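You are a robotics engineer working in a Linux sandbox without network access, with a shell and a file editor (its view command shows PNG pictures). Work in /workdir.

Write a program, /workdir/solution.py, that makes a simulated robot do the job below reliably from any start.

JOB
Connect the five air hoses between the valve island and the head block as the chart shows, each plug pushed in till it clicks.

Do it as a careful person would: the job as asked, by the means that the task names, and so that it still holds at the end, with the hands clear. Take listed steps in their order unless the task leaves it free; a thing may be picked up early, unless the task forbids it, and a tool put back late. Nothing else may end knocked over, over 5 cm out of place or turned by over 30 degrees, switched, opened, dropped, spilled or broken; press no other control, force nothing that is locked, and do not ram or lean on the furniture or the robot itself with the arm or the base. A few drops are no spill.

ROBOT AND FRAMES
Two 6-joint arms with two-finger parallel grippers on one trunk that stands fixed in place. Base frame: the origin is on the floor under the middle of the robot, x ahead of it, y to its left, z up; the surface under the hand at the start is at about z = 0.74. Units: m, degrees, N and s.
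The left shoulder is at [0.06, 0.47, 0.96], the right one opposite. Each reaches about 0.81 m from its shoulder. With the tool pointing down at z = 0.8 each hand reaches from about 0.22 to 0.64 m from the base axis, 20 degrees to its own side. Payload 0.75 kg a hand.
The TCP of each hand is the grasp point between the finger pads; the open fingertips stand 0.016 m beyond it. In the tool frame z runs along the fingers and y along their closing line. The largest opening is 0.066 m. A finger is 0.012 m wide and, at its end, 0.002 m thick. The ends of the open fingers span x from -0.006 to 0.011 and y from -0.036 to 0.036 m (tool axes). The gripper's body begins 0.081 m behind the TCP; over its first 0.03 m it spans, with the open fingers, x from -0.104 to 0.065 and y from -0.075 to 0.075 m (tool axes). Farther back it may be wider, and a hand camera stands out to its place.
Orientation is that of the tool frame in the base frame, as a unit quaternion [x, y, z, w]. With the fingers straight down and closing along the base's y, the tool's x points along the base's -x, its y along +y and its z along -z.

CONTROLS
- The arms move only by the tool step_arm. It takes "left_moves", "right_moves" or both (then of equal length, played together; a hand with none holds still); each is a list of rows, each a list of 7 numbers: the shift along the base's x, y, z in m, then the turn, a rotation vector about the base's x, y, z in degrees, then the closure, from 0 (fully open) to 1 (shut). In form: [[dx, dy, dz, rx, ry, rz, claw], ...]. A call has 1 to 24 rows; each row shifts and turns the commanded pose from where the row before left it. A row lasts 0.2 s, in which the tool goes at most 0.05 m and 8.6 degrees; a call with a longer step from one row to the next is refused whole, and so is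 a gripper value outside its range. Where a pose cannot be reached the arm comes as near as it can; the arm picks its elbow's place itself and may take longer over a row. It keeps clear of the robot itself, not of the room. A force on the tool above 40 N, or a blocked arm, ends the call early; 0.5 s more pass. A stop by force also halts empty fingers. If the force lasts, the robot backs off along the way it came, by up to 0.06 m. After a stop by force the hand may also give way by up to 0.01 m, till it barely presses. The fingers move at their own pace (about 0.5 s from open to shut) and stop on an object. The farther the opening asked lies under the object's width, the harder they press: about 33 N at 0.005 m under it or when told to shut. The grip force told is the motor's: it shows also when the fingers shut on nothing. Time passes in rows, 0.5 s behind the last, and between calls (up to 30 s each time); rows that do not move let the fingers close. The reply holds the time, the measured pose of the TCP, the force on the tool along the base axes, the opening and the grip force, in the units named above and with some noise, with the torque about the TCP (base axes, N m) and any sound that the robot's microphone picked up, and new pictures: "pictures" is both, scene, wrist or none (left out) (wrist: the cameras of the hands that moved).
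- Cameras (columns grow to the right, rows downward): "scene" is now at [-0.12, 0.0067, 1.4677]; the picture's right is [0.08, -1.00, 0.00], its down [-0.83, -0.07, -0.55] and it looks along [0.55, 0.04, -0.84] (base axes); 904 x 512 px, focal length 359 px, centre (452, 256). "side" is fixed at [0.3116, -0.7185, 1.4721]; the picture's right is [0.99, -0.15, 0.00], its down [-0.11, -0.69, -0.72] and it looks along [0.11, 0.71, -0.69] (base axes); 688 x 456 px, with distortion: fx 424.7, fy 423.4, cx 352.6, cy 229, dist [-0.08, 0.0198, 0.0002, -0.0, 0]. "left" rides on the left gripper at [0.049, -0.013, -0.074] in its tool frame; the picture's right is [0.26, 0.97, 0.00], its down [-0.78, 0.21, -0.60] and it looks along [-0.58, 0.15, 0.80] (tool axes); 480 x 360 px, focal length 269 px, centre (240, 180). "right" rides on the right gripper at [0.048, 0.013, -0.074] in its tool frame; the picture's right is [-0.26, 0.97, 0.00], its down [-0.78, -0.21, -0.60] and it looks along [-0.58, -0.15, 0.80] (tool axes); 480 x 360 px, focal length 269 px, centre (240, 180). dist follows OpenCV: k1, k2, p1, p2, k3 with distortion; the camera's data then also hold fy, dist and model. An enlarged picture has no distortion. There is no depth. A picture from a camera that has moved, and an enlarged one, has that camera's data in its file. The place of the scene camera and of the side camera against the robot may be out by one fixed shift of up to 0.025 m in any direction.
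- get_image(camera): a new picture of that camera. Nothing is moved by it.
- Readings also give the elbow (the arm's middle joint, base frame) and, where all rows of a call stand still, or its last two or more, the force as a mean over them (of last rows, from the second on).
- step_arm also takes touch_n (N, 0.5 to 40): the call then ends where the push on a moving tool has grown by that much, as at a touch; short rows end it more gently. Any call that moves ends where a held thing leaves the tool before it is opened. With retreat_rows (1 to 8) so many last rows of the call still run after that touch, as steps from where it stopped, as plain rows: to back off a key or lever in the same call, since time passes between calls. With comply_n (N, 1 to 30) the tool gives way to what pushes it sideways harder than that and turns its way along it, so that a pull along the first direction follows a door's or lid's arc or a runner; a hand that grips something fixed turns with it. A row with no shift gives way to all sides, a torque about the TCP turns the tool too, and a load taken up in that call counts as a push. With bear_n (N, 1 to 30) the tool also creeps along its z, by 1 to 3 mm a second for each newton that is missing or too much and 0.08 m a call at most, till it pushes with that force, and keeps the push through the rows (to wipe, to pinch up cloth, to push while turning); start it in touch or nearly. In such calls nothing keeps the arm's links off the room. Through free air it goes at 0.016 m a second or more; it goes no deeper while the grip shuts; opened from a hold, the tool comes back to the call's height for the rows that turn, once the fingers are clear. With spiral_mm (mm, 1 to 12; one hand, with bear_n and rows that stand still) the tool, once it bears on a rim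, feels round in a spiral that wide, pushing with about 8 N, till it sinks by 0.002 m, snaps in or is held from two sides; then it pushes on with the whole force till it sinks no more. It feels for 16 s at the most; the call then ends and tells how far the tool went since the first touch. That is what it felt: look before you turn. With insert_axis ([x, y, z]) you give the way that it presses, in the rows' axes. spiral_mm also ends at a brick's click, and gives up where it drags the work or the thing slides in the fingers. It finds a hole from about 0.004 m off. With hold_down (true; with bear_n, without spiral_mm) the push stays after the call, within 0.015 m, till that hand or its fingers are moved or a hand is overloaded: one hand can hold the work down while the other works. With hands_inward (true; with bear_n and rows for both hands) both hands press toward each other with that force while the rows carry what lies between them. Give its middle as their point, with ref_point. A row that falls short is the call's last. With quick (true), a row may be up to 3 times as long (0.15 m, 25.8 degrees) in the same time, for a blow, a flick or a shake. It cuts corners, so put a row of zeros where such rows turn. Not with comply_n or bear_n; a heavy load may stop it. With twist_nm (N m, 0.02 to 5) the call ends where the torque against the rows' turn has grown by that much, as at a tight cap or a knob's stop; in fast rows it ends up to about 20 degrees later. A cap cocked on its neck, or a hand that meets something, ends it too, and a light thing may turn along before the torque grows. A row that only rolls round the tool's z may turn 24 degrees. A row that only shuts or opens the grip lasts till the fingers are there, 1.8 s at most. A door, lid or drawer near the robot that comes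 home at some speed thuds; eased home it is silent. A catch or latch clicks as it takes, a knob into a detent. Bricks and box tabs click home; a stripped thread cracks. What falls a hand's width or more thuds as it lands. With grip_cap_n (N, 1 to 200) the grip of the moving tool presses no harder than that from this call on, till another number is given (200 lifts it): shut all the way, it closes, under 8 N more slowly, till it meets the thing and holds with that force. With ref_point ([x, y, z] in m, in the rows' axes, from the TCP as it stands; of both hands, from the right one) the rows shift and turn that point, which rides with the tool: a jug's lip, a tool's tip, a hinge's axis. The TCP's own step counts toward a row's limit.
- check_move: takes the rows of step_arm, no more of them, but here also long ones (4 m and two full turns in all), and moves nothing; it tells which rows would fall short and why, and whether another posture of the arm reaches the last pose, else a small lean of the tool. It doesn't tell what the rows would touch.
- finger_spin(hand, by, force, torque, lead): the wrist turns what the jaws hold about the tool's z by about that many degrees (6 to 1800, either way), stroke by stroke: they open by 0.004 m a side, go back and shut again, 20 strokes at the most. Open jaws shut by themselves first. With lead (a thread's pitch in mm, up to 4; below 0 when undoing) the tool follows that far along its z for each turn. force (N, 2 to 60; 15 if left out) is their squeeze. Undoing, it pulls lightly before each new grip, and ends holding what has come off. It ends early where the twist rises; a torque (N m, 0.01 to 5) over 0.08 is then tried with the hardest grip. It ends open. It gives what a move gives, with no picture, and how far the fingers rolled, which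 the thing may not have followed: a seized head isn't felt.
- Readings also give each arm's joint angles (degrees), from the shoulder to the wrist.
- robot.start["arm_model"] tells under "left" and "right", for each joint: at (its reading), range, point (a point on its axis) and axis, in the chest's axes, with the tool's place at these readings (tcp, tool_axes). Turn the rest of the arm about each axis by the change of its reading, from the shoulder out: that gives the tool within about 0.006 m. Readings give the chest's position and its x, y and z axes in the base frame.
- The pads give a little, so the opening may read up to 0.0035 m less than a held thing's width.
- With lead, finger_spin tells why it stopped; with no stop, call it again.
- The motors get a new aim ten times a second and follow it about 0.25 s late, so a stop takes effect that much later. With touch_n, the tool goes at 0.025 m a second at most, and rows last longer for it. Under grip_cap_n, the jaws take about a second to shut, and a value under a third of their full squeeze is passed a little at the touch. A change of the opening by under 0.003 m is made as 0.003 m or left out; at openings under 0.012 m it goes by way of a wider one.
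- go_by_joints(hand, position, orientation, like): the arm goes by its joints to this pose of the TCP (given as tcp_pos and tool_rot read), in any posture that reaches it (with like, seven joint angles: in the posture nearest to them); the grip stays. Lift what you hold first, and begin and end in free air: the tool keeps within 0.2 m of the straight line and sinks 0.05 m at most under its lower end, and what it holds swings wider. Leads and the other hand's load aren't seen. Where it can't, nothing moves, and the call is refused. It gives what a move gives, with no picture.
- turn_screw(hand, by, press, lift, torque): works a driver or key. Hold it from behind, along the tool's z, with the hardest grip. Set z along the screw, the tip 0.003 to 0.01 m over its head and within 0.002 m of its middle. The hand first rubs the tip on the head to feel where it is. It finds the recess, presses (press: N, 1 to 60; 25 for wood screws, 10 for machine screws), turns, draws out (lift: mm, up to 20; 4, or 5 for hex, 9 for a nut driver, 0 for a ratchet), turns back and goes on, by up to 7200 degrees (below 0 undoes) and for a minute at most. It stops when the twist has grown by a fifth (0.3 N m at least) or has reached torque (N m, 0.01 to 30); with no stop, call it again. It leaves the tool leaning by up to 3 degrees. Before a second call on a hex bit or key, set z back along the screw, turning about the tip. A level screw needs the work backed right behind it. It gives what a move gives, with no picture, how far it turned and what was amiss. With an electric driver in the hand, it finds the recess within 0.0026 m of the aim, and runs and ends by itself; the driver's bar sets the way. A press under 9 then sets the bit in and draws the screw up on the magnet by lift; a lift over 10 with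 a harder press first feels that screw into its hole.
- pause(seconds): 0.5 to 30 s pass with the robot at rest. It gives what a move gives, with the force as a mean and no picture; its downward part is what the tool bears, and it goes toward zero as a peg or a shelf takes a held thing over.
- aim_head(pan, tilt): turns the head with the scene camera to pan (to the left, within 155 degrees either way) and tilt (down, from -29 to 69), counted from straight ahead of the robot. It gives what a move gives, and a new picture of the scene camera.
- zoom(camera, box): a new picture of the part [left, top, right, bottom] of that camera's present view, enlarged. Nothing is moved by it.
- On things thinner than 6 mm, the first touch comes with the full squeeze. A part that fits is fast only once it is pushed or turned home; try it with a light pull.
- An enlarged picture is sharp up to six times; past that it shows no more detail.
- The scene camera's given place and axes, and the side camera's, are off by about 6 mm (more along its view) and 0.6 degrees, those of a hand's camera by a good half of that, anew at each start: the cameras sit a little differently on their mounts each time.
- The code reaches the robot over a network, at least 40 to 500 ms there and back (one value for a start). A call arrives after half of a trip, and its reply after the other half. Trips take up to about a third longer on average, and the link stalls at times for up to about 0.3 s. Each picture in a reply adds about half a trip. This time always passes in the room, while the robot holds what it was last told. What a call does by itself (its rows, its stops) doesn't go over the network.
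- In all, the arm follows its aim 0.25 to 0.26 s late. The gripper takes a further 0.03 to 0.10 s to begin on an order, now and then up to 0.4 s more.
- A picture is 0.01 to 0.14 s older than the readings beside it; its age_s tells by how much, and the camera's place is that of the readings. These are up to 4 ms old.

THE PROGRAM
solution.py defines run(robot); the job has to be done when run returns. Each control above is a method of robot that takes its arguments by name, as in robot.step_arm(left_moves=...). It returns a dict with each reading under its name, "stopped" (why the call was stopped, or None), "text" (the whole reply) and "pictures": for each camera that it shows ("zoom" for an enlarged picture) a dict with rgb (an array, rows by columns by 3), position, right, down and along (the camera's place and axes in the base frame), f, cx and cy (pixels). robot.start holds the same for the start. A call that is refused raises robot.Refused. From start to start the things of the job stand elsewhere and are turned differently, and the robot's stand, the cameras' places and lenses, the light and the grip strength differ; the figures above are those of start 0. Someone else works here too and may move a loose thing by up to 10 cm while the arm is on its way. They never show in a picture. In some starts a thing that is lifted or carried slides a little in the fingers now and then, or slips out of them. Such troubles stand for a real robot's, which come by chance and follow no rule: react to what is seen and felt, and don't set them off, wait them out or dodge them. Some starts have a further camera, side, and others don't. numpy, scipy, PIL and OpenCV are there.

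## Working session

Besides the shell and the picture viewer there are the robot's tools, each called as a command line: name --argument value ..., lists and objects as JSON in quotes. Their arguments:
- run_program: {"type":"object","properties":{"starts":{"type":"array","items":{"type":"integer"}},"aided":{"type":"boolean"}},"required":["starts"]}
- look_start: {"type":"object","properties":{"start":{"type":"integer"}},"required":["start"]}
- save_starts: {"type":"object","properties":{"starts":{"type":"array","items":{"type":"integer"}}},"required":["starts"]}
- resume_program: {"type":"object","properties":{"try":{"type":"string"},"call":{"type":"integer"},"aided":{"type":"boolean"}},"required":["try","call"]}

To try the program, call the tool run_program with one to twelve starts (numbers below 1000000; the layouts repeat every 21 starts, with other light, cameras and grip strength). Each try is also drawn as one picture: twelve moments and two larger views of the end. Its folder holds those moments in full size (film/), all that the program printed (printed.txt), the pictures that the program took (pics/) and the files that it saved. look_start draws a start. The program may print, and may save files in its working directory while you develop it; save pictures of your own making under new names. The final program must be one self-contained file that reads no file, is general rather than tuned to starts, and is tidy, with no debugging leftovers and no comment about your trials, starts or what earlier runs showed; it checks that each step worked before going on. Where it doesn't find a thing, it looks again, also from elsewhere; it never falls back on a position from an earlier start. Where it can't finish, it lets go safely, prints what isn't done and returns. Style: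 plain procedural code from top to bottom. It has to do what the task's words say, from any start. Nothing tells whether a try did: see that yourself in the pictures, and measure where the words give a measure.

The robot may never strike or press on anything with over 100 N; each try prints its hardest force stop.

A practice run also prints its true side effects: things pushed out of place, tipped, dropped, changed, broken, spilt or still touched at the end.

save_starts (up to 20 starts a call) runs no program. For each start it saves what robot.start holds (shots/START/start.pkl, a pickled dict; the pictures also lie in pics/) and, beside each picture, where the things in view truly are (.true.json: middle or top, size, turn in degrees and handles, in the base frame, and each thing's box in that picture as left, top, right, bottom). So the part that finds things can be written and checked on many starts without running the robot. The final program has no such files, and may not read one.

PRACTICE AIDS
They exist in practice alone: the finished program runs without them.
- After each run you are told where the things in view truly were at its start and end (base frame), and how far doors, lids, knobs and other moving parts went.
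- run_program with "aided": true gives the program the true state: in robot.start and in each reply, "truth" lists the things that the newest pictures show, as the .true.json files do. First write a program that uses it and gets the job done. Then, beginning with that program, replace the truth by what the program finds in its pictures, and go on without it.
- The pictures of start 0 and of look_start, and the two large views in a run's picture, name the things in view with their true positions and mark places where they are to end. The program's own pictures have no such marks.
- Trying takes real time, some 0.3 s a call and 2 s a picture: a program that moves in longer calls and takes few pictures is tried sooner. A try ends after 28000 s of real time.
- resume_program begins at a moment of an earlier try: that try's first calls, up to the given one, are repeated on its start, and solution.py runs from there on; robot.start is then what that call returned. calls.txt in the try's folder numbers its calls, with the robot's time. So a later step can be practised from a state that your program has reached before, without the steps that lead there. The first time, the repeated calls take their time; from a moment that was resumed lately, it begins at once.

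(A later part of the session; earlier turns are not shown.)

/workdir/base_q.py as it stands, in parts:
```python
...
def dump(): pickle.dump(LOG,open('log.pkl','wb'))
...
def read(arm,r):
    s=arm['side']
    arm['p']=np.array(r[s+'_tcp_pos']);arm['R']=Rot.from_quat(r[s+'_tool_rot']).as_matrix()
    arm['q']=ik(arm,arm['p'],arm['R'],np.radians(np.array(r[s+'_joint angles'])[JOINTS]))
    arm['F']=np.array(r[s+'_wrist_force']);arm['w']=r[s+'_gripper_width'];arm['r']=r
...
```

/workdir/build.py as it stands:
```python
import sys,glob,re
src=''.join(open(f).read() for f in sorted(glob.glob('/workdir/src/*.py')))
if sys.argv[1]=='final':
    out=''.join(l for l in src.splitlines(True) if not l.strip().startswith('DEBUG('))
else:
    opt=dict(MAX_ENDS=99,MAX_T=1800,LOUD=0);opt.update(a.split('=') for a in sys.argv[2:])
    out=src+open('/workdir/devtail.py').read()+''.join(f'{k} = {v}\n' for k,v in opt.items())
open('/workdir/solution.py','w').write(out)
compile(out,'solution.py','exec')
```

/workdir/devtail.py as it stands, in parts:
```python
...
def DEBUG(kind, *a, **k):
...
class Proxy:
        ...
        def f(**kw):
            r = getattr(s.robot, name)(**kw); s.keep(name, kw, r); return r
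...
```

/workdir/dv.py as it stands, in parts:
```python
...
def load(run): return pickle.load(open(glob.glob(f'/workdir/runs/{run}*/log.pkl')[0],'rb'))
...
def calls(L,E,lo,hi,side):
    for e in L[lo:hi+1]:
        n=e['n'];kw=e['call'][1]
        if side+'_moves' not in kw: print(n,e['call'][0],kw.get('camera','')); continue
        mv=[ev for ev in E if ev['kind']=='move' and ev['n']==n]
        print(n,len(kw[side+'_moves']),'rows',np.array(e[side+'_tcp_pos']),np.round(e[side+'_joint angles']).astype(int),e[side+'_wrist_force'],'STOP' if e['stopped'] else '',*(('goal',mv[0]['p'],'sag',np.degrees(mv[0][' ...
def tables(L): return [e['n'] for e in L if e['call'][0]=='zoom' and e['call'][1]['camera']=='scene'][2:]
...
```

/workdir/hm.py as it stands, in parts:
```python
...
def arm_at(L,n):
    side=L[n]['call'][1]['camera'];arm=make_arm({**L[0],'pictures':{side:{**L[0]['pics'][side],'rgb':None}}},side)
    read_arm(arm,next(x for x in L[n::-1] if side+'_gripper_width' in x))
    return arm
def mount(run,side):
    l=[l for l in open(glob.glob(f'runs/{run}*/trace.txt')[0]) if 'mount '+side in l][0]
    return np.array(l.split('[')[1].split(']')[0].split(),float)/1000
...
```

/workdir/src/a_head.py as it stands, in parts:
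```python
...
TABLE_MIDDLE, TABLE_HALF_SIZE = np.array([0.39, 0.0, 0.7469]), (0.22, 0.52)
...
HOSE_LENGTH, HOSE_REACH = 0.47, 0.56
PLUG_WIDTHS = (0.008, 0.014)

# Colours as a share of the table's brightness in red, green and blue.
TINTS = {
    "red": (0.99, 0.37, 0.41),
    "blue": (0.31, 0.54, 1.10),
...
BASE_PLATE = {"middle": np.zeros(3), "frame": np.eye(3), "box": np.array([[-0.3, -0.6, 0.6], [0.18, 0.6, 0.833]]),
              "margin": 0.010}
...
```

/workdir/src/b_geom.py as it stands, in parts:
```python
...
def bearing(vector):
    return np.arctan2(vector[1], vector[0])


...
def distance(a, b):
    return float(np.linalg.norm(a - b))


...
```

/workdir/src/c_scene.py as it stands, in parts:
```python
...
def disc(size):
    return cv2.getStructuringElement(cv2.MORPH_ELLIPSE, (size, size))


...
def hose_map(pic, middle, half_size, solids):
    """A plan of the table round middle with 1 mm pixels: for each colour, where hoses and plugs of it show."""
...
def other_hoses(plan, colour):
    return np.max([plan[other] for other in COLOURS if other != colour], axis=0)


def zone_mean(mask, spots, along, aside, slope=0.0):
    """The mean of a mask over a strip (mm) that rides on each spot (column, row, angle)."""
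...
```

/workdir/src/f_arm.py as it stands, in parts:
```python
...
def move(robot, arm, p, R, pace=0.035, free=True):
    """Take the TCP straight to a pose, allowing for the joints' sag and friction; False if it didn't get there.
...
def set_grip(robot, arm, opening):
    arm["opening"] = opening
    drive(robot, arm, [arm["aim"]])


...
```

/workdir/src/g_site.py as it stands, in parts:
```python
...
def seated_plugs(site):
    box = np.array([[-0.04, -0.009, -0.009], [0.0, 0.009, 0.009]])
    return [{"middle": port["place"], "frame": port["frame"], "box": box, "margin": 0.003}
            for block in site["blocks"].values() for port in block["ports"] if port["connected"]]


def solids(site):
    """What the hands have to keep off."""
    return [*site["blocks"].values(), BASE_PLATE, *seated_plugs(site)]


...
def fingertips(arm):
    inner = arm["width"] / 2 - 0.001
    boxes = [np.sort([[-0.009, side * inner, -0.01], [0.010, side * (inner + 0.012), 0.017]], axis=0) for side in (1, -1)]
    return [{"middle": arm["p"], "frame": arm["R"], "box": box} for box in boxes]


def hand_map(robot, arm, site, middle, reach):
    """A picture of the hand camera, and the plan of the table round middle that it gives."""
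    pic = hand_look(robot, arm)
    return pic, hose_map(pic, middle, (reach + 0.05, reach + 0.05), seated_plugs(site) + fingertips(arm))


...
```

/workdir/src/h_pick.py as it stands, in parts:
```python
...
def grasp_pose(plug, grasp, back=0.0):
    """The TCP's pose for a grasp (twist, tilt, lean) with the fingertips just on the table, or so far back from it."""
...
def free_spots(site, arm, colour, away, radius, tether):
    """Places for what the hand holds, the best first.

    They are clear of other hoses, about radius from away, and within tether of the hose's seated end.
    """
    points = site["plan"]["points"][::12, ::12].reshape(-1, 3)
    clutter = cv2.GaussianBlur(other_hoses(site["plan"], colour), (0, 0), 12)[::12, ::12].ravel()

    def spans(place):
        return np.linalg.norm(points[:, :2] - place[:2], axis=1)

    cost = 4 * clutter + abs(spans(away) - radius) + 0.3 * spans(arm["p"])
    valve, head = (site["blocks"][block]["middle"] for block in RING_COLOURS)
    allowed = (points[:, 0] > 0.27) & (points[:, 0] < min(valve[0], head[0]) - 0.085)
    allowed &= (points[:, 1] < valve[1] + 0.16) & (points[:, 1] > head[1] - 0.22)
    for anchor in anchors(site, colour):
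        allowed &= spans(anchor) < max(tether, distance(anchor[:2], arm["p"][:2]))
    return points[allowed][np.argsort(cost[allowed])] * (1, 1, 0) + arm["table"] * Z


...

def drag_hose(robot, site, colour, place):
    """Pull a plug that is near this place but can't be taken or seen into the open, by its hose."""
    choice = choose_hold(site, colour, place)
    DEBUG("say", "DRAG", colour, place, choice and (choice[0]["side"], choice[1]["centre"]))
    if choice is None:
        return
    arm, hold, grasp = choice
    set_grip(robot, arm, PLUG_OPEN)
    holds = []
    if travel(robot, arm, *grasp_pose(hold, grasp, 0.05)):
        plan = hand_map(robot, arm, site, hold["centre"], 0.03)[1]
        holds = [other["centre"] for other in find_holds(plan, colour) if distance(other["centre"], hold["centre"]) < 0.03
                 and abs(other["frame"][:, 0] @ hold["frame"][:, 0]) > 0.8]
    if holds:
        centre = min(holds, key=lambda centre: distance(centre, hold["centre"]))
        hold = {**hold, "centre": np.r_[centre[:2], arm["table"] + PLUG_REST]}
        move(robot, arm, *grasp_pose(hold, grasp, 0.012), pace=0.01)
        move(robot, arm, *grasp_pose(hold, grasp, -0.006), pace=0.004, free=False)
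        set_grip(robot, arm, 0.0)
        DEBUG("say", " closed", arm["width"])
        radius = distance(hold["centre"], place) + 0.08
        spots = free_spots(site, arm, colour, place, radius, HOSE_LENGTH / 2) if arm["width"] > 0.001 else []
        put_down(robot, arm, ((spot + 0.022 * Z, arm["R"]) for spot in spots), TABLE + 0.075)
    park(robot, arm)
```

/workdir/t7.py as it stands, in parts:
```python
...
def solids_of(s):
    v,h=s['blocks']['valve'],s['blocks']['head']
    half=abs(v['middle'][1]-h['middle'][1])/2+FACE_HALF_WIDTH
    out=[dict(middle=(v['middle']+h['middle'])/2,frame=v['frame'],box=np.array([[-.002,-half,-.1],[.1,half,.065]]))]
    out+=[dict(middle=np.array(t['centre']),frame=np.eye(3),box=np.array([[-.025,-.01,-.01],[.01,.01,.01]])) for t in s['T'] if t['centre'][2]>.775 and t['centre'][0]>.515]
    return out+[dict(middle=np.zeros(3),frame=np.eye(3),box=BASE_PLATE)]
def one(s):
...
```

```bash
cd /workdir; export OMP_NUM_THREADS=1; python3 mkset.py set14.pkl 014_start5{0,1,2,3,4,5,6,7,8,9} | cut -c1-100; sed -i 's/return out+\[dict(middle=np.zeros(3),frame=np.eye(3),box=BASE_PLATE)\]/return out+[BASE_PLATE]/' t7.py; time python3 t7.py scene set14.pkl
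```

```text
860 149 {'name': 'red plug', 'centre': [0.317, 0.153, 0.747], 'size': [0.015, 0.015, 0.044], 'yaw': 
hit 728 [0.532 0.741 0.983 0.999 1.    1.   ]
   208 55:86 yellow (0.22,-0.23) 0.42 | 54:398 blue (0.44,-0.15) 0.49 | 59:112 yellow (0.22,0.21) 0.53 | 55:132 yellow (0.22,0.28) 0.53 | 54:345 yellow (0.23,-0.28) 0.56 | 51:656 blue (0.46,-0.20) 0.57 | 58:270 black (0.32,0.22) 0.59 | 50:356 black (0.28,-0.29) 0.60 | 58:182 black (0.31,0.20) 0.63 | 50:392 black (0.28,-0.27) 0.67 | 58:374 black (0.31,0.23) 0.68 | 57:148 black (0.30,-0.18) 0.72 | 57:88 black (0.29,-0.20) 0.72 | 56:39 black (0.35,0.23) 0.73 | 51:68 black (0.27,-0.22) 0.74 | 53:211 black (0.36,-0.24) 0.76 | 58:80 black (0.33,-0.32) 0.76 | 57:461 black (0.29,-0.23) 0.77 | 51:175 blue (0.47,-0.26) 0.77 | 59:394 black (0.34,-0.16) 0.77 | 55:86 black (0.41,-0.28) 0.80 | 53:170 black (0.36,-0.25) 0.81
miss 79 [0. 0. 0. 0. 0. 0.]
   24 50:39 blue (0.52,0.24) 0.00 | 50:356 black (0.29,0.22) 0.00 | 50:686 black (0.38,0.22) 0.00 | 51:39 yellow (0.22,0.16) 0.00 | 52:39 red (0.44,-0.33) 0.00 | 52:39 blue (0.50,-0.24) 0.00 | 52:39 yellow (0.22,-0.19) 0.00 | 52:39 green (0.36,-0.28) 0.00 | 52:39 black (0.32,-0.22) 0.00 | 52:111 red (0.44,-0.33) 0.00 | 52:141 yellow (0.43,-0.19) 0.00 | 52:306 red (0.40,-0.20) 0.00 | 52:387 yellow (0.45,-0.21) 0.00 | 53:45 yellow (0.22,0.12) 0.00 | 54:39 blue (0.52,0.28) 0.00 | 54:39 yellow (0.22,-0.36) 0.00 | 54:39 black (0.36,0.23) 0.00 | 54:148 blue (0.42,0.28) 0.00 | 54:213 blue (0.43,0.34) 0.00 | 55:158 yellow (0.22,-0.23) 0.00 | 56:39 yellow (0.21,0.27) 0.00 | 56:39 yellow (0.21,-0.24) 0.00
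false 462 [0.402 0.405 0.431 0.464 0.534 0.999]
   115 52:39 blue (0.49,-0.26) 1.00 | 52:68 red (0.43,-0.35) 1.00 | 52:185 green (0.34,-0.30) 1.00 | 52:266 red (0.43,-0.35) 1.00 | 52:306 red (0.39,-0.22) 1.00 | 52:427 green (0.35,-0.30) 1.00 | 54:39 blue (0.52,0.29) 1.00 | 54:148 blue (0.41,0.29) 1.00 | 52:427 yellow (0.44,-0.22) 1.00 | 52:225 yellow (0.43,-0.21) 1.00 | 52:225 red (0.43,-0.35) 1.00 | 50:39 blue (0.52,0.26) 1.00 | 54:91 black (0.35,0.25) 0.99 | 52:387 yellow (0.44,-0.23) 0.99 | 54:259 blue (0.43,0.36) 0.99 | 52:111 black (0.31,-0.23) 0.88 | 50:686 black (0.37,0.23) 0.88 | 52:225 black (0.31,-0.23) 0.86 | 50:356 black (0.28,0.23) 0.82 | 58:562 black (0.36,-0.03) 0.67 | 57:274 black (0.51,-0.49) 0.64 | 59:217 black (0.51,-0.50) 0.64
angle [ 2.   6.3 18.  35. ]
real	7m35.778s
user	14m46.008s
sys	0m4.330s
```

```bash
cd /workdir; export OMP_NUM_THREADS=1; cat > t17.py <<'E'
import sys
sys.argv=[sys.argv[0]]+sys.argv[1:]
from t7 import *
R=pickle.load(open('t7.pkl','rb'))
def feats(s):
    Q=[r for r in R if r[2]==s['run'] and r[3]==s['n'] and r[7]]
    if not Q: return []
    pic={**s['pic'],'rgb':cv2.imdecode(s['pic']['jpg'],-1)}
    plan=hose_map(pic,TABLE_MIDDLE,TABLE_HALF_SIZE,solids_of(s));out=[]
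    M={}
    for r in Q:
        c=r[4];f=r[7]
        if c not in M:
            own=plan[c];M[c]=cv2.dilate(own - cv2.morphologyEx(own, cv2.MORPH_OPEN, disc(11)), np.ones((3, 3))),cv2.dilate(other_hoses(plan,c),np.ones((3,3)))
        thin,oth=M[c]
        spot=np.r_[1000*(f['centre']-plan['points'][0,0])[:2],bearing(f['frame'][:,0])][None]
        sl=np.linspace(-.4,.4,9)
        out.append((r[0],r[1],r[2][-2:],r[3],c,f['centre'],max(zone_mean(thin,spot,(-39,-23),(0,),s)[0] for s in sl),max(zone_mean(thin,spot,(-55,-23),(0,),s)[0] for s in sl),max(zone_mean(np.maximum(thin,oth),spot,(-55,-23),(0,),s)[0] for s in sl)))
    return out
if __name__=='__main__':
    O=[o for x in Pool(2).map(feats,S) for o in x];pickle.dump(O,open('t17.pkl','wb'))
E
time python3 t17.py scene set14.pkl; python3 - <<'E'
import pickle,numpy as np
O=pickle.load(open('/workdir/t17.pkl','rb'))
for k in ('hit','false'):
    Q=[o for o in O if o[0]==k and (k=='hit' or o[1]<.8)]
    print(k,len(Q)); print(np.percentile([(o[1],)+o[6:] for o in Q],(0,1,2,5,25,50,75,90,95,99),axis=0).T.round(2))
seen=set()
for o in sorted(O,key=lambda o:-o[1]):
    key=(o[2],o[4],tuple(np.round(o[5][:2]*25)))
    if o[0]=='false' and o[1]<.8 and key not in seen: seen.add(key);print('%s:%d %s (%.2f,%.2f) %.2f [%.1f %.1f %.1f]'%(o[2],o[3],o[4][:3],*o[5][:2],o[1],*o[6:]),end=' | ')
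E
```

```text
hit 728
[[0.42 0.53 0.59 0.74 0.98 1.   1.   1.   1.   1.  ]
 [0.22 0.82 0.89 0.89 0.95 0.99 1.   1.   1.   1.  ]
 [0.43 0.75 0.77 0.94 0.97 0.99 1.   1.   1.   1.  ]
 [0.75 0.93 0.94 0.95 0.98 0.99 1.   1.   1.   1.  ]]
false 409
[[0.4  0.4  0.4  0.4  0.43 0.46 0.51 0.56 0.58 0.63]
 [0.06 0.09 0.1  0.13 0.29 0.4  0.79 1.   1.   1.  ]
 [0.08 0.1  0.11 0.11 0.19 0.29 0.7  0.99 1.   1.  ]
 [0.15 0.17 0.18 0.22 0.27 0.48 0.82 1.   1.   1.  ]]
58:562 bla (0.36,-0.03) 0.67 [0.9 0.9 1.0] | 57:274 bla (0.51,-0.49) 0.64 [0.7 0.8 0.8] | 59:217 bla (0.51,-0.50) 0.64 [0.9 0.9 0.9] | 58:610 bla (0.52,-0.49) 0.64 [0.7 0.7 0.7] | 56:311 blu (0.33,-0.00) 0.62 [0.9 0.9 1.0] | 57:212 bla (0.61,-0.43) 0.60 [1.0 1.0 1.0] | 56:201 blu (0.34,0.07) 0.60 [1.0 1.0 1.0] | 57:461 bla (0.36,0.06) 0.60 [0.8 0.8 0.9] | 58:703 bla (0.37,0.06) 0.58 [1.0 1.0 1.0] | 56:39 bla (0.35,-0.17) 0.57 [1.0 1.0 1.0] | 59:574 bla (0.52,-0.49) 0.57 [0.7 0.7 0.7] | 53:293 bla (0.31,-0.06) 0.56 [0.9 0.9 1.0] | 59:176 red (0.36,0.07) 0.56 [1.0 1.0 1.0] | 53:211 red (0.58,-0.40) 0.56 [0.5 0.6 0.6] | 56:350 bla (0.59,-0.52) 0.55 [1.0 0.9 0.9] | 52:468 bla (0.52,-0.50) 0.54 [0.6 0.5 0.5] | 52:111 bla (0.54,-0.50) 0.54 [0.6 0.3 0.3] | 54:398 bla (0.31,-0.07) 0.53 [1.0 1.0 1.0] | 59:176 bla (0.54,-0.49) 0.53 [0.5 0.4 0.4] | 58:39 bla (0.23,-0.19) 0.53 [0.7 0.3 0.5] | 56:114 bla (0.35,-0.08) 0.52 [1.0 0.7 1.0] | 52:141 bla (0.35,-0.06) 0.52 [0.8 0.5 0.9] | 59:435 bla (0.33,-0.01) 0.51 [0.6 0.6 1.0] | 59:76 blu (0.44,0.06) 0.51 [1.0 1.0 1.0] | 59:176 bla (0.36,0.03) 0.51 [1.0 1.0 1.0] | 56:201 blu (0.34,0.03) 0.51 [1.0 1.0 1.0] | 53:211 bla (0.35,-0.20) 0.51 [0.7 0.6 0.6] | 58:751 bla (0.37,0.06) 0.51 [1.0 1.0 1.0] | 54:708 red (0.57,-0.39) 0.50 [0.4 0.2 0.3] | 54:345 gre (0.31,-0.04) 0.50 [1.0 1.0 1.0] | 59:112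 bla (0.37,0.02) 0.50 [1.0 1.0 1.0] | 57:274 bla (0.41,-0.02) 0.49 [1.0 1.0 1.0] | 56:350 bla (0.53,-0.52) 0.49 [1.0 0.9 0.9] | 52:111 bla (0.36,-0.06) 0.49 [0.9 0.9 1.0] | 58:610 bla (0.54,-0.49) 0.48 [0.6 0.3 0.3] | 53:149 bla (0.35,-0.08) 0.48 [1.0 1.0 1.0] | 50:602 red (0.31,-0.00) 0.48 [1.0 1.0 1.0] | 59:622 bla (0.61,-0.44) 0.48 [1.0 1.0 1.0] | 58:751 bla (0.51,-0.52) 0.48 [0.3 0.3 0.3] | 50:566 red (0.33,0.03) 0.48 [1.0 1.0 1.0] | 59:217 red (0.57,-0.35) 0.48 [0.3 0.2 0.3] | 56:471 bla (0.34,-0.14) 0.47 [0.7 0.8 1.0] | 55:511 red (0.57,-0.39) 0.47 [0.3 0.3 0.4] | 53:333 bla (0.31,-0.06) 0.47 [1.0 0.8 1.0] | 57:148 red (0.57,-0.34) 0.46 [0.3 0.2 0.3] | 54:687 bla (0.35,0.03) 0.46 [0.2 0.5 0.9] | 50:686 red (0.57,-0.39) 0.46 [0.3 0.2 0.3] | 58:374 bla (0.29,0.13) 0.46 [1.0 1.0 1.0] | 58:39 red (0.57,-0.35) 0.46 [0.3 0.2 0.3] | 56:471 red (0.56,-0.39) 0.46 [0.3 0.1 0.2] | 53:116 bla (0.35,-0.13) 0.45 [1.0 1.0 1.0] | 52:185 blu (0.38,0.00) 0.45 [0.9 1.0 1.0] | 51:485 blu (0.32,-0.04) 0.45 [1.0 1.0 1.0] | 55:86 red (0.59,-0.40) 0.45 [0.4 0.2 0.2] | 59:39 red (0.58,-0.36) 0.45 [0.4 0.2 0.3] | 51:710 red (0.58,-0.41) 0.44 [0.4 0.2 0.3] | 52:508 red (0.57,-0.36) 0.44 [0.2 0.1 0.2] | 57:422 red (0.58,-0.35) 0.44 [0.4 0.2 0.3] | 52:141 red (0.58,-0.37) 0.43 [0.4 0.2 0.3] | 58:39 bla (0.52,-0.35) 0.43 [0.3 0.3 0.7] | 51:300 red (0.57,-0.40) 0.43 [0.2 0.1 0.3] | 54:656 blu (0.34,-0.00) 0.43 [1.0 0.8 0.8] | 55:202 bla (0.52,-0.40) 0.43 [0.1 0.1 0.5] | 51:439 gre (0.34,-0.13) 0.43 [1.0 1.0 1.0] | 51:656 yel (0.35,-0.01) 0.43 [1.0 1.0 1.0] | 58:562 bla (0.35,-0.00) 0.43 [1.0 0.9 1.0] | 54:607 red (0.59,-0.40) 0.43 [0.4 0.2 0.2] | 57:368 bla (0.34,-0.14) 0.42 [0.5 0.7 0.9] | 56:311 blu (0.35,-0.04) 0.42 [0.9 0.9 1.0] | 59:298 blu (0.35,0.04) 0.42 [1.0 1.0 1.0] | 52:508 red (0.35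,0.06) 0.42 [1.0 1.0 1.0] | 58:374 bla (0.30,0.19) 0.42 [0.8 0.7 0.7] | 51:278 blu (0.34,0.15) 0.42 [1.0 1.0 1.0] | 50:602 blu (0.43,-0.14) 0.42 [1.0 1.0 1.0] | 50:356 bla (0.26,-0.01) 0.41 [1.0 1.0 1.0] | 52:468 bla (0.52,-0.36) 0.41 [0.1 0.1 0.5] | 57:274 bla (0.52,-0.35) 0.41 [0.2 0.2 0.6] | 56:71 bla (0.51,-0.40) 0.41 [0.1 0.2 0.5] | 52:427 yel (0.35,0.03) 0.41 [0.8 0.6 1.0] | 52:185 bla (0.37,-0.01) 0.41 [0.6 0.5 0.6] | 56:114 bla (0.34,0.07) 0.41 [1.0 1.0 1.0] | 51:278 blu (0.36,-0.09) 0.40 [1.0 1.0 1.0] | 50:602 red (0.32,0.11) 0.40 [1.0 1.0 1.0] | 52:387 bla (0.33,-0.01) 0.40 [1.0 0.7 1.0] | 57:212 bla (0.33,-0.08) 0.40 [1.0 1.0 1.0] | 54:524 bla (0.31,-0.02) 0.40 [1.0 0.9 0.9] | 
real	2m1.395s
user	3m38.902s
sys	0m4.701s
```

```bash
cd /workdir; export OMP_NUM_THREADS=1; cat > t18.py <<'E'
from dv import *
for run in ('014_start50','014_start51','014_start54','014_start57','014_start58','014_start59'):
    L,E=load(run)
    T=open(glob.glob(f'runs/{run}*/trace.txt')[0]).read().split('\n')
    for i,l in enumerate(T):
        if ' DRAG ' in l and 'None' not in l:
            side='left' if "'left'" in l else 'right'
            nxt=[m for m in T[i+1:i+4] if ' closed ' in m]
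            if not nxt or any(' ends ' in m for m in T[i+1:T.index(nxt[0])]): continue
            n=int(nxt[0].split()[0]);s=''
            for k in (n-2,n-1,n):
                e=L[k];mv=[ev for ev in E if ev['kind']=='move' and ev['n']==k]
                s+=' | z%.1f'%(e[side+'_tcp_pos'][2]*1000-740)+(' goal%.1f'%(mv[0]['p'][2]*1000-740) if mv else '')+' F%.0f'%e[side+'_wrist_force'][2]+(' STOP' if e['stopped'] else '')
            print(run[-2:],n,side[0],np.round(L[n][side+'_tcp_pos'][:2],2),s,'w',L[n][side+'_gripper_width'])
E
python3 t18.py
```

```text
50 176 l [0.26 0.12]  | z27.2 goal27.6 F2 | z18.5 goal9.9 F21 | z16.8 F15 w 0.0029
50 273 l [0.38 0.17]  | z26.4 goal26.4 F2 | z15.8 goal8.4 F17 | z16.0 F1 STOP w 0.012
50 384 l [0.28 0.2 ]  | z25.6 goal26.4 F2 | z16.0 goal8.4 F24 | z16.0 F1 STOP w 0.0106
50 558 l [0.3  0.13]  | z25.4 goal26.4 F3 | z16.0 goal8.4 F18 | z16.0 F-0 STOP w 0.0154
50 594 l [0.42 0.21]  | z26.0 goal26.4 F2 | z16.2 goal8.4 F14 | z15.6 F22 w 0.0032
50 680 r [ 0.34 -0.08]  | z30.8 goal30.2 F2 | z22.4 goal12.2 F20 | z22.6 F15 w 0.003
51 292 r [ 0.42 -0.16]  | z29.8 goal29.1 F2 | z15.6 goal11.1 F9 | z15.5 F11 w 0.0028
51 601 l [0.35 0.11]  | z31.0 goal31.2 F2 | z15.6 goal13.2 F7 | z15.2 F4 w 0.0024
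54 205 r [ 0.42 -0.18]  | z32.3 goal30.2 F2 | z15.4 goal12.2 F9 | z15.4 F7 w 0.0025
54 516 r [ 0.42 -0.07]  | z30.5 goal30.2 F2 | z15.3 goal12.2 F7 | z14.9 F6 w 0.0025
54 577 r [ 0.41 -0.06]  | z30.8 goal30.2 F2 | z14.9 goal12.2 F5 | z14.8 F4 w 0.0062
54 599 r [ 0.42 -0.02]  | z28.6 goal30.2 F2 | z14.6 goal12.2 F4 | z14.3 F4 w 0.0023
54 626 l [0.27 0.1 ]  | z29.6 goal29.8 F4 | z17.6 goal12.1 F15 | z16.0 F11 w 0.0032
54 648 r [ 0.41 -0.02]  | z34.3 goal30.2 F1 | z14.9 goal12.2 F9 | z14.7 F7 w 0.0023
54 679 l [0.35 0.05]  | z27.7 goal28.6 F2 | z15.4 goal10.6 F15 | z15.4 F9 w 0.003
54 722 r [ 0.28 -0.01]  | z29.0 goal30.2 F3 | z17.5 goal12.2 F10 | z14.8 F6 w 0.0025
57 266 l [0.27 0.25]  | z29.4 goal29.0 F3 | z18.1 goal11.2 F32 | z16.7 F21 w 0.0027
57 550 l [0.35 0.05]  | z29.9 goal27.7 F3 | z16.4 goal9.7 F15 | z16.2 F14 w 0.0031
57 716 l [0.31 0.19]  | z27.3 goal27.7 F1 | z16.9 goal9.7 F21 | z16.5 F23 w 0.0027
58 554 l [0.32 0.24]  | z27.3 goal27.5 F3 | z17.6 goal9.5 F27 | z17.5 F23 w 0.0132
58 629 l [0.31 0.24]  | z27.9 goal27.5 F2 | z14.7 goal9.5 F20 | z14.8 F2 STOP w 0.0041
58 651 l [0.32 0.16]  | z27.4 goal27.5 F3 | z14.2 goal9.5 F13 | z13.8 F20 w 0.0027
58 673 l [0.29 0.09]  | z27.8 goal27.5 F2 | z13.8 goal9.5 F6 | z13.4 F13 w 0.0027
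58 695 l [0.27 0.01]  | z27.8 goal28.8 F3 | z15.1 goal11.0 F9 | z13.5 F6 w 0.0027
58 718 l [0.35 0.16]  | z27.0 goal27.5 F2 | z14.3 goal9.5 F14 | z14.3 F20 w 0.0027
58 742 l [0.31 0.1 ]  | z26.7 goal27.5 F2 | z14.1 goal9.5 F8 | z13.7 F11 w 0.0024
59 168 r [ 0.24 -0.1 ]  | z24.3 goal23.8 F2 | z24.3 F4 STOP | z24.3 F-0 w 0.0027
```

```bash
cd /workdir; cp -r src src_014b; python3 - <<'E'
import re
def sub(f,a,b):
    s=open(f).read(); assert s.count(a)==1,(f,a,s.count(a)); open(f,'w').write(s.replace(a,b))
g='src/g_site.py';h='src/h_pick.py';j='src/j_run.py'
sub(g,'''def solids(site):
    """What the hands have to keep off."""
    return [*site["blocks"].values(), BASE_PLATE, *seated_plugs(site)]
''','''def off_limits(site):
    """The parts of the table that hold the chart and other people's things."""
    return [{**site["blocks"]["head"], "box": np.array(box), "margin": 0.0} for box in OFF_LIMITS]


def solids(site):
    """What the hands have to keep off."""
    return [*site["blocks"].values(), BASE_PLATE, *off_limits(site), *seated_plugs(site)]
''')
sub(g,'''    return pic, hose_map(pic, middle, (reach + 0.05, reach + 0.05), seated_plugs(site) + fingertips(arm))''',
'''    return pic, hose_map(pic, middle, (reach + 0.05, reach + 0.05), off_limits(site) + seated_plugs(site) + fingertips(arm))''')
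sub('src/a_head.py','''PLUG_WIDTHS = (0.008, 0.014)
''','''PLUG_WIDTHS = (0.008, 0.014)

# The table behind the blocks' faces and well to the right of them, as boxes about the head block's middle port.
OFF_LIMITS = (((0.05, -1, -0.1), (1, 1, -0.025)), ((-0.045, -1, -0.1), (1, -0.215, -0.025)))
''')
sub(h,'''        allowed &= spans(anchor) < max(tether, distance(anchor[:2], arm["p"][:2]))''','''        allowed &= spans(anchor) < max(tether, distance(anchor[:2], arm["p"][:2]) - 0.01)''')
sub(h,'''    They are clear of other hoses, about radius from away, and within tether of the hose's seated end.
''','''    They are clear of other hoses and about radius from away. From the hose's seated end they are within
    tether, or less far than the hand is now.
''')
sub(h,'''def drag_hose(robot, site, colour, place):''','''def touch_table(robot, arm, hold, grasp):
    """Lower the open fingers round a hose in small steps, till the table stops them."""
    move(robot, arm, *grasp_pose(hold, grasp, 0.012), pace=0.01)
    for back in np.arange(0.008, -0.007, -0.002):
        height = arm["p"][2]
        if not move(robot, arm, *grasp_pose(hold, grasp, back), pace=0.004, free=False) or height - arm["p"][2] < 0.0007:
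            return


def drag_hose(robot, site, colour, place):''')
sub(h,'''        move(robot, arm, *grasp_pose(hold, grasp, 0.012), pace=0.01)
        move(robot, arm, *grasp_pose(hold, grasp, -0.006), pace=0.004, free=False)
        set_grip(robot, arm, 0.0)
        DEBUG("say", " closed", arm["width"])
        radius = distance(hold["centre"], place) + 0.08
        spots = free_spots(site, arm, colour, place, radius, HOSE_LENGTH / 2) if arm["width"] > 0.001 else []
''','''        touch_table(robot, arm, hold, grasp)
        set_grip(robot, arm, 0.0)
        DEBUG("say", " closed", arm["width"], arm["p"][2])
        radius = distance(hold["centre"], place) + 0.08
        spots = free_spots(site, arm, colour, place, radius, 0.0) if arm["width"] > 0.001 else []
''')
E
grep -n "OFF_LIMITS" src/*; cat t15.py
```

```text
src/a_head.py:33:OFF_LIMITS = (((0.05, -1, -0.1), (1, 1, -0.025)), ((-0.045, -1, -0.1), (1, -0.215, -0.025)))
src/g_site.py:121:    return [{**site["blocks"]["head"], "box": np.array(box), "margin": 0.0} for box in OFF_LIMITS]
from dv import *
import time
class Fake:
    def __init__(s,pic): s.pic=pic
    def zoom(s,**k): return {'pictures':{'zoom':s.pic}}
ims=[]
for r,n in ((49,440),(47,304),(44,196),(42,39)):
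    L,E=load('013_start%d'%r); old=[ev for ev in E if ev['kind']=='site'][0]['site']
    st=pickle.load(open('shots/0/start.pkl','rb'))
    site={**old,'arms':{'valve':make_arm(st,'left'),'head':make_arm(st,'right')},'failures':[],'random':np.random.default_rng(0)}
    for B in site['blocks'].values():
        B['margin']=.004
        for p in B['ports']: p['clicked']=True
    for m in (39,n):
        pic={**L[m]['pics']['zoom'],'rgb':rgb(L[m])};t=time.time();look_at_table(Fake(pic),site)
    print(r,open_ends(site),time.time()-t);t=time.time()
    finds=[plug for colour in COLOURS if free_blocks(site, colour) for plug in find_plugs(site["plan"], colour)]
    ends=loose_ends(site,finds)
    print(*["%s/%s %.3f,%.3f s%.2f c%.1f |" % (end["colour"], end["block"][0], *end["centre"][:2], end["score"], end_cost(site, end, ends)) for end in ends],time.time()-t)
    im=(255*(pic['rgb']/255.)**.7).astype('uint8');P=lambda p:tuple(project({**pic,'position':pic['position']+site['scene_shift']},p).astype(int))
    for end in ends:
        t=time.time();g=choose_grasp(site['arms'][end['block']],site,end);t1=time.time();c=choose_hold(site,end['colour'],end['centre'])
        print('  ',end['colour'],g and np.degrees(g).round(),round(t1-t,2),c and (c[0]['side'],c[1]['centre']),round(time.time()-t1,2))
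        cv2.circle(im,P(end['centre']),14,(255,0,255),1)
        if c:
            a,h,_=c;cv2.line(im,P(h['centre']-.012*h['frame'][:,1]),P(h['centre']+.012*h['frame'][:,1]),(0,255,255),2)
            a['p']=h['centre'];sp=free_spots(site,a,end['colour'],end['centre'],distance(h['centre'],end['centre'])+.08,.235)
            cv2.arrowedLine(im,P(h['centre']),P(sp[0]),(255,255,255),1)
    ims.append(im[20:430,60:840])
mont(ims,2,780)
```

```bash
cd /workdir; export OMP_NUM_THREADS=1; python3 - <<'E'
def sub(f,a,b):
    s=open(f).read(); assert s.count(a)==1,(f,a,s.count(a)); open(f,'w').write(s.replace(a,b))
sub('src/h_pick.py','''        height = arm["p"][2]
        if not move(robot, arm, *grasp_pose(hold, grasp, back), pace=0.004, free=False) or height - arm["p"][2] < 0.0007:
            return
''','''        (p, R), height = grasp_pose(hold, grasp, back), arm["p"][2]
        if not move(robot, arm, p, R, pace=0.004, free=False) or arm["p"][2] > max(p[2] + 0.001, height - 0.0007):
            return
''')
E
sed -i 's/,\.235)/,0.)/' t15.py; time python3 t15.py && python3 build.py dev MAX_T=1700
```

```text
49 [('black', 'valve'), ('black', 'head')] 2.4151058197021484
black/h 0.344,-0.388 s0.95 c1.3 | 1.187960147857666
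   black [ 0. 22.  0.] 0.63 ('right', array([ 0.343, -0.353,  0.747])) 0.27
47 [('red', 'valve'), ('blue', 'valve'), ('yellow', 'head'), ('green', 'valve'), ('black', 'head')] 1.8882403373718262
red/v 0.333,0.265 s1.00 c18.1 | blue/v 0.508,0.208 s0.78 c0.8 | yellow/h 0.306,0.135 s1.00 c0.8 | green/v 0.496,0.175 s1.00 c-4.4 | 5.043019533157349
   red [ 0. 22.  0.] 0.55 ('left', array([0.33 , 0.226, 0.747])) 0.08
   blue [180.  22.   0.] 0.62 None 0.1
   yellow [ 0. 22. -6.] 0.61 ('right', array([ 0.296, -0.016,  0.747])) 0.2
   green [-20.  22. -12.] 0.64 ('left', array([0.466, 0.03 , 0.747])) 0.24
44 [('red', 'valve'), ('red', 'head'), ('yellow', 'valve'), ('yellow', 'head'), ('green', 'valve'), ('black', 'valve'), ('black', 'head')] 1.756157636642456
red/v 0.334,0.232 s1.00 c1.7 | yellow/v 0.260,0.117 s1.00 c3.3 | yellow/h 0.311,-0.389 s0.92 c3.4 | green/v 0.397,0.235 s1.00 c0.5 | black/v 0.301,0.193 s1.00 c1.0 | black/h 0.341,-0.324 s0.89 c1.6 | 4.3948280811309814
   red [ 0. 22.  0.] 0.5 ('left', array([0.331, 0.1  , 0.747])) 0.05
   yellow [ 0. 22.  6.] 0.48 ('left', array([0.259, 0.08 , 0.747])) 0.26
   yellow [ 0. 22.  0.] 0.42 ('right', array([ 0.311, -0.351,  0.747])) 0.22
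   green [ 0. 22.  0.] 0.54 ('left', array([0.391, 0.198, 0.747])) 0.14
   black [ 0. 22.  0.] 0.48 ('left', array([0.301, 0.161, 0.747])) 0.27
   black [ 0. 22.  0.] 0.5 ('right', array([ 0.337, -0.252,  0.747])) 0.26
42 [('red', 'valve'), ('red', 'head'), ('blue', 'valve'), ('blue', 'head'), ('yellow', 'valve'), ('yellow', 'head'), ('green', 'valve'), ('green', 'head'), ('black', 'valve'), ('black', 'head')] 1.4817590713500977
red/v 0.376,0.109 s1.00 c2.9 | red/h 0.426,-0.403 s1.00 c1.6 | blue/v 0.543,0.269 s1.00 c9.0 | blue/h 0.427,-0.235 s1.00 c-1.6 | yellow/v 0.244,0.285 s1.00 c-2.0 | yellow/h 0.238,-0.231 s0.96 c9.0 | green/v 0.383,0.188 s1.00 c0.7 | green/h 0.486,-0.317 s0.99 c-0.5 | black/v 0.373,0.276 s0.98 c1.0 | black/h 0.292,-0.235 s0.74 c3.0 | 6.1143639087677
   red [ 0. 22.  0.] 0.44 ('left', array([0.373, 0.067, 0.747])) 0.15
   red [ 0. 22.  0.] 0.42 ('right', array([ 0.407, -0.286,  0.747])) 0.18
   blue [0. 0. 0.] 0.45 ('left', array([0.495, 0.081, 0.747])) 0.96
   blue [ 0. 22.  0.] 0.44 ('right', array([ 0.434, -0.21 ,  0.747])) 0.32
   yellow [20. 22.  0.] 0.43 ('left', array([0.244, 0.249, 0.747])) 0.35
   yellow [-10.  22. -12.] 0.45 ('right', array([ 0.237, -0.202,  0.747])) 0.37
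   green [ 0. 22.  0.] 0.43 ('left', array([0.389, 0.144, 0.747])) 0.24
   green [10. 22.  6.] 0.42 ('right', array([ 0.476, -0.284,  0.747])) 0.33
   black [ 0. 22.  0.] 0.55 ('left', array([0.374, 0.264, 0.747])) 0.6
   black [ 0. 22.  0.] 0.43 ('right', array([ 0.299, -0.211,  0.747])) 0.4
real	0m52.266s
user	0m47.430s
sys	0m1.441s
```

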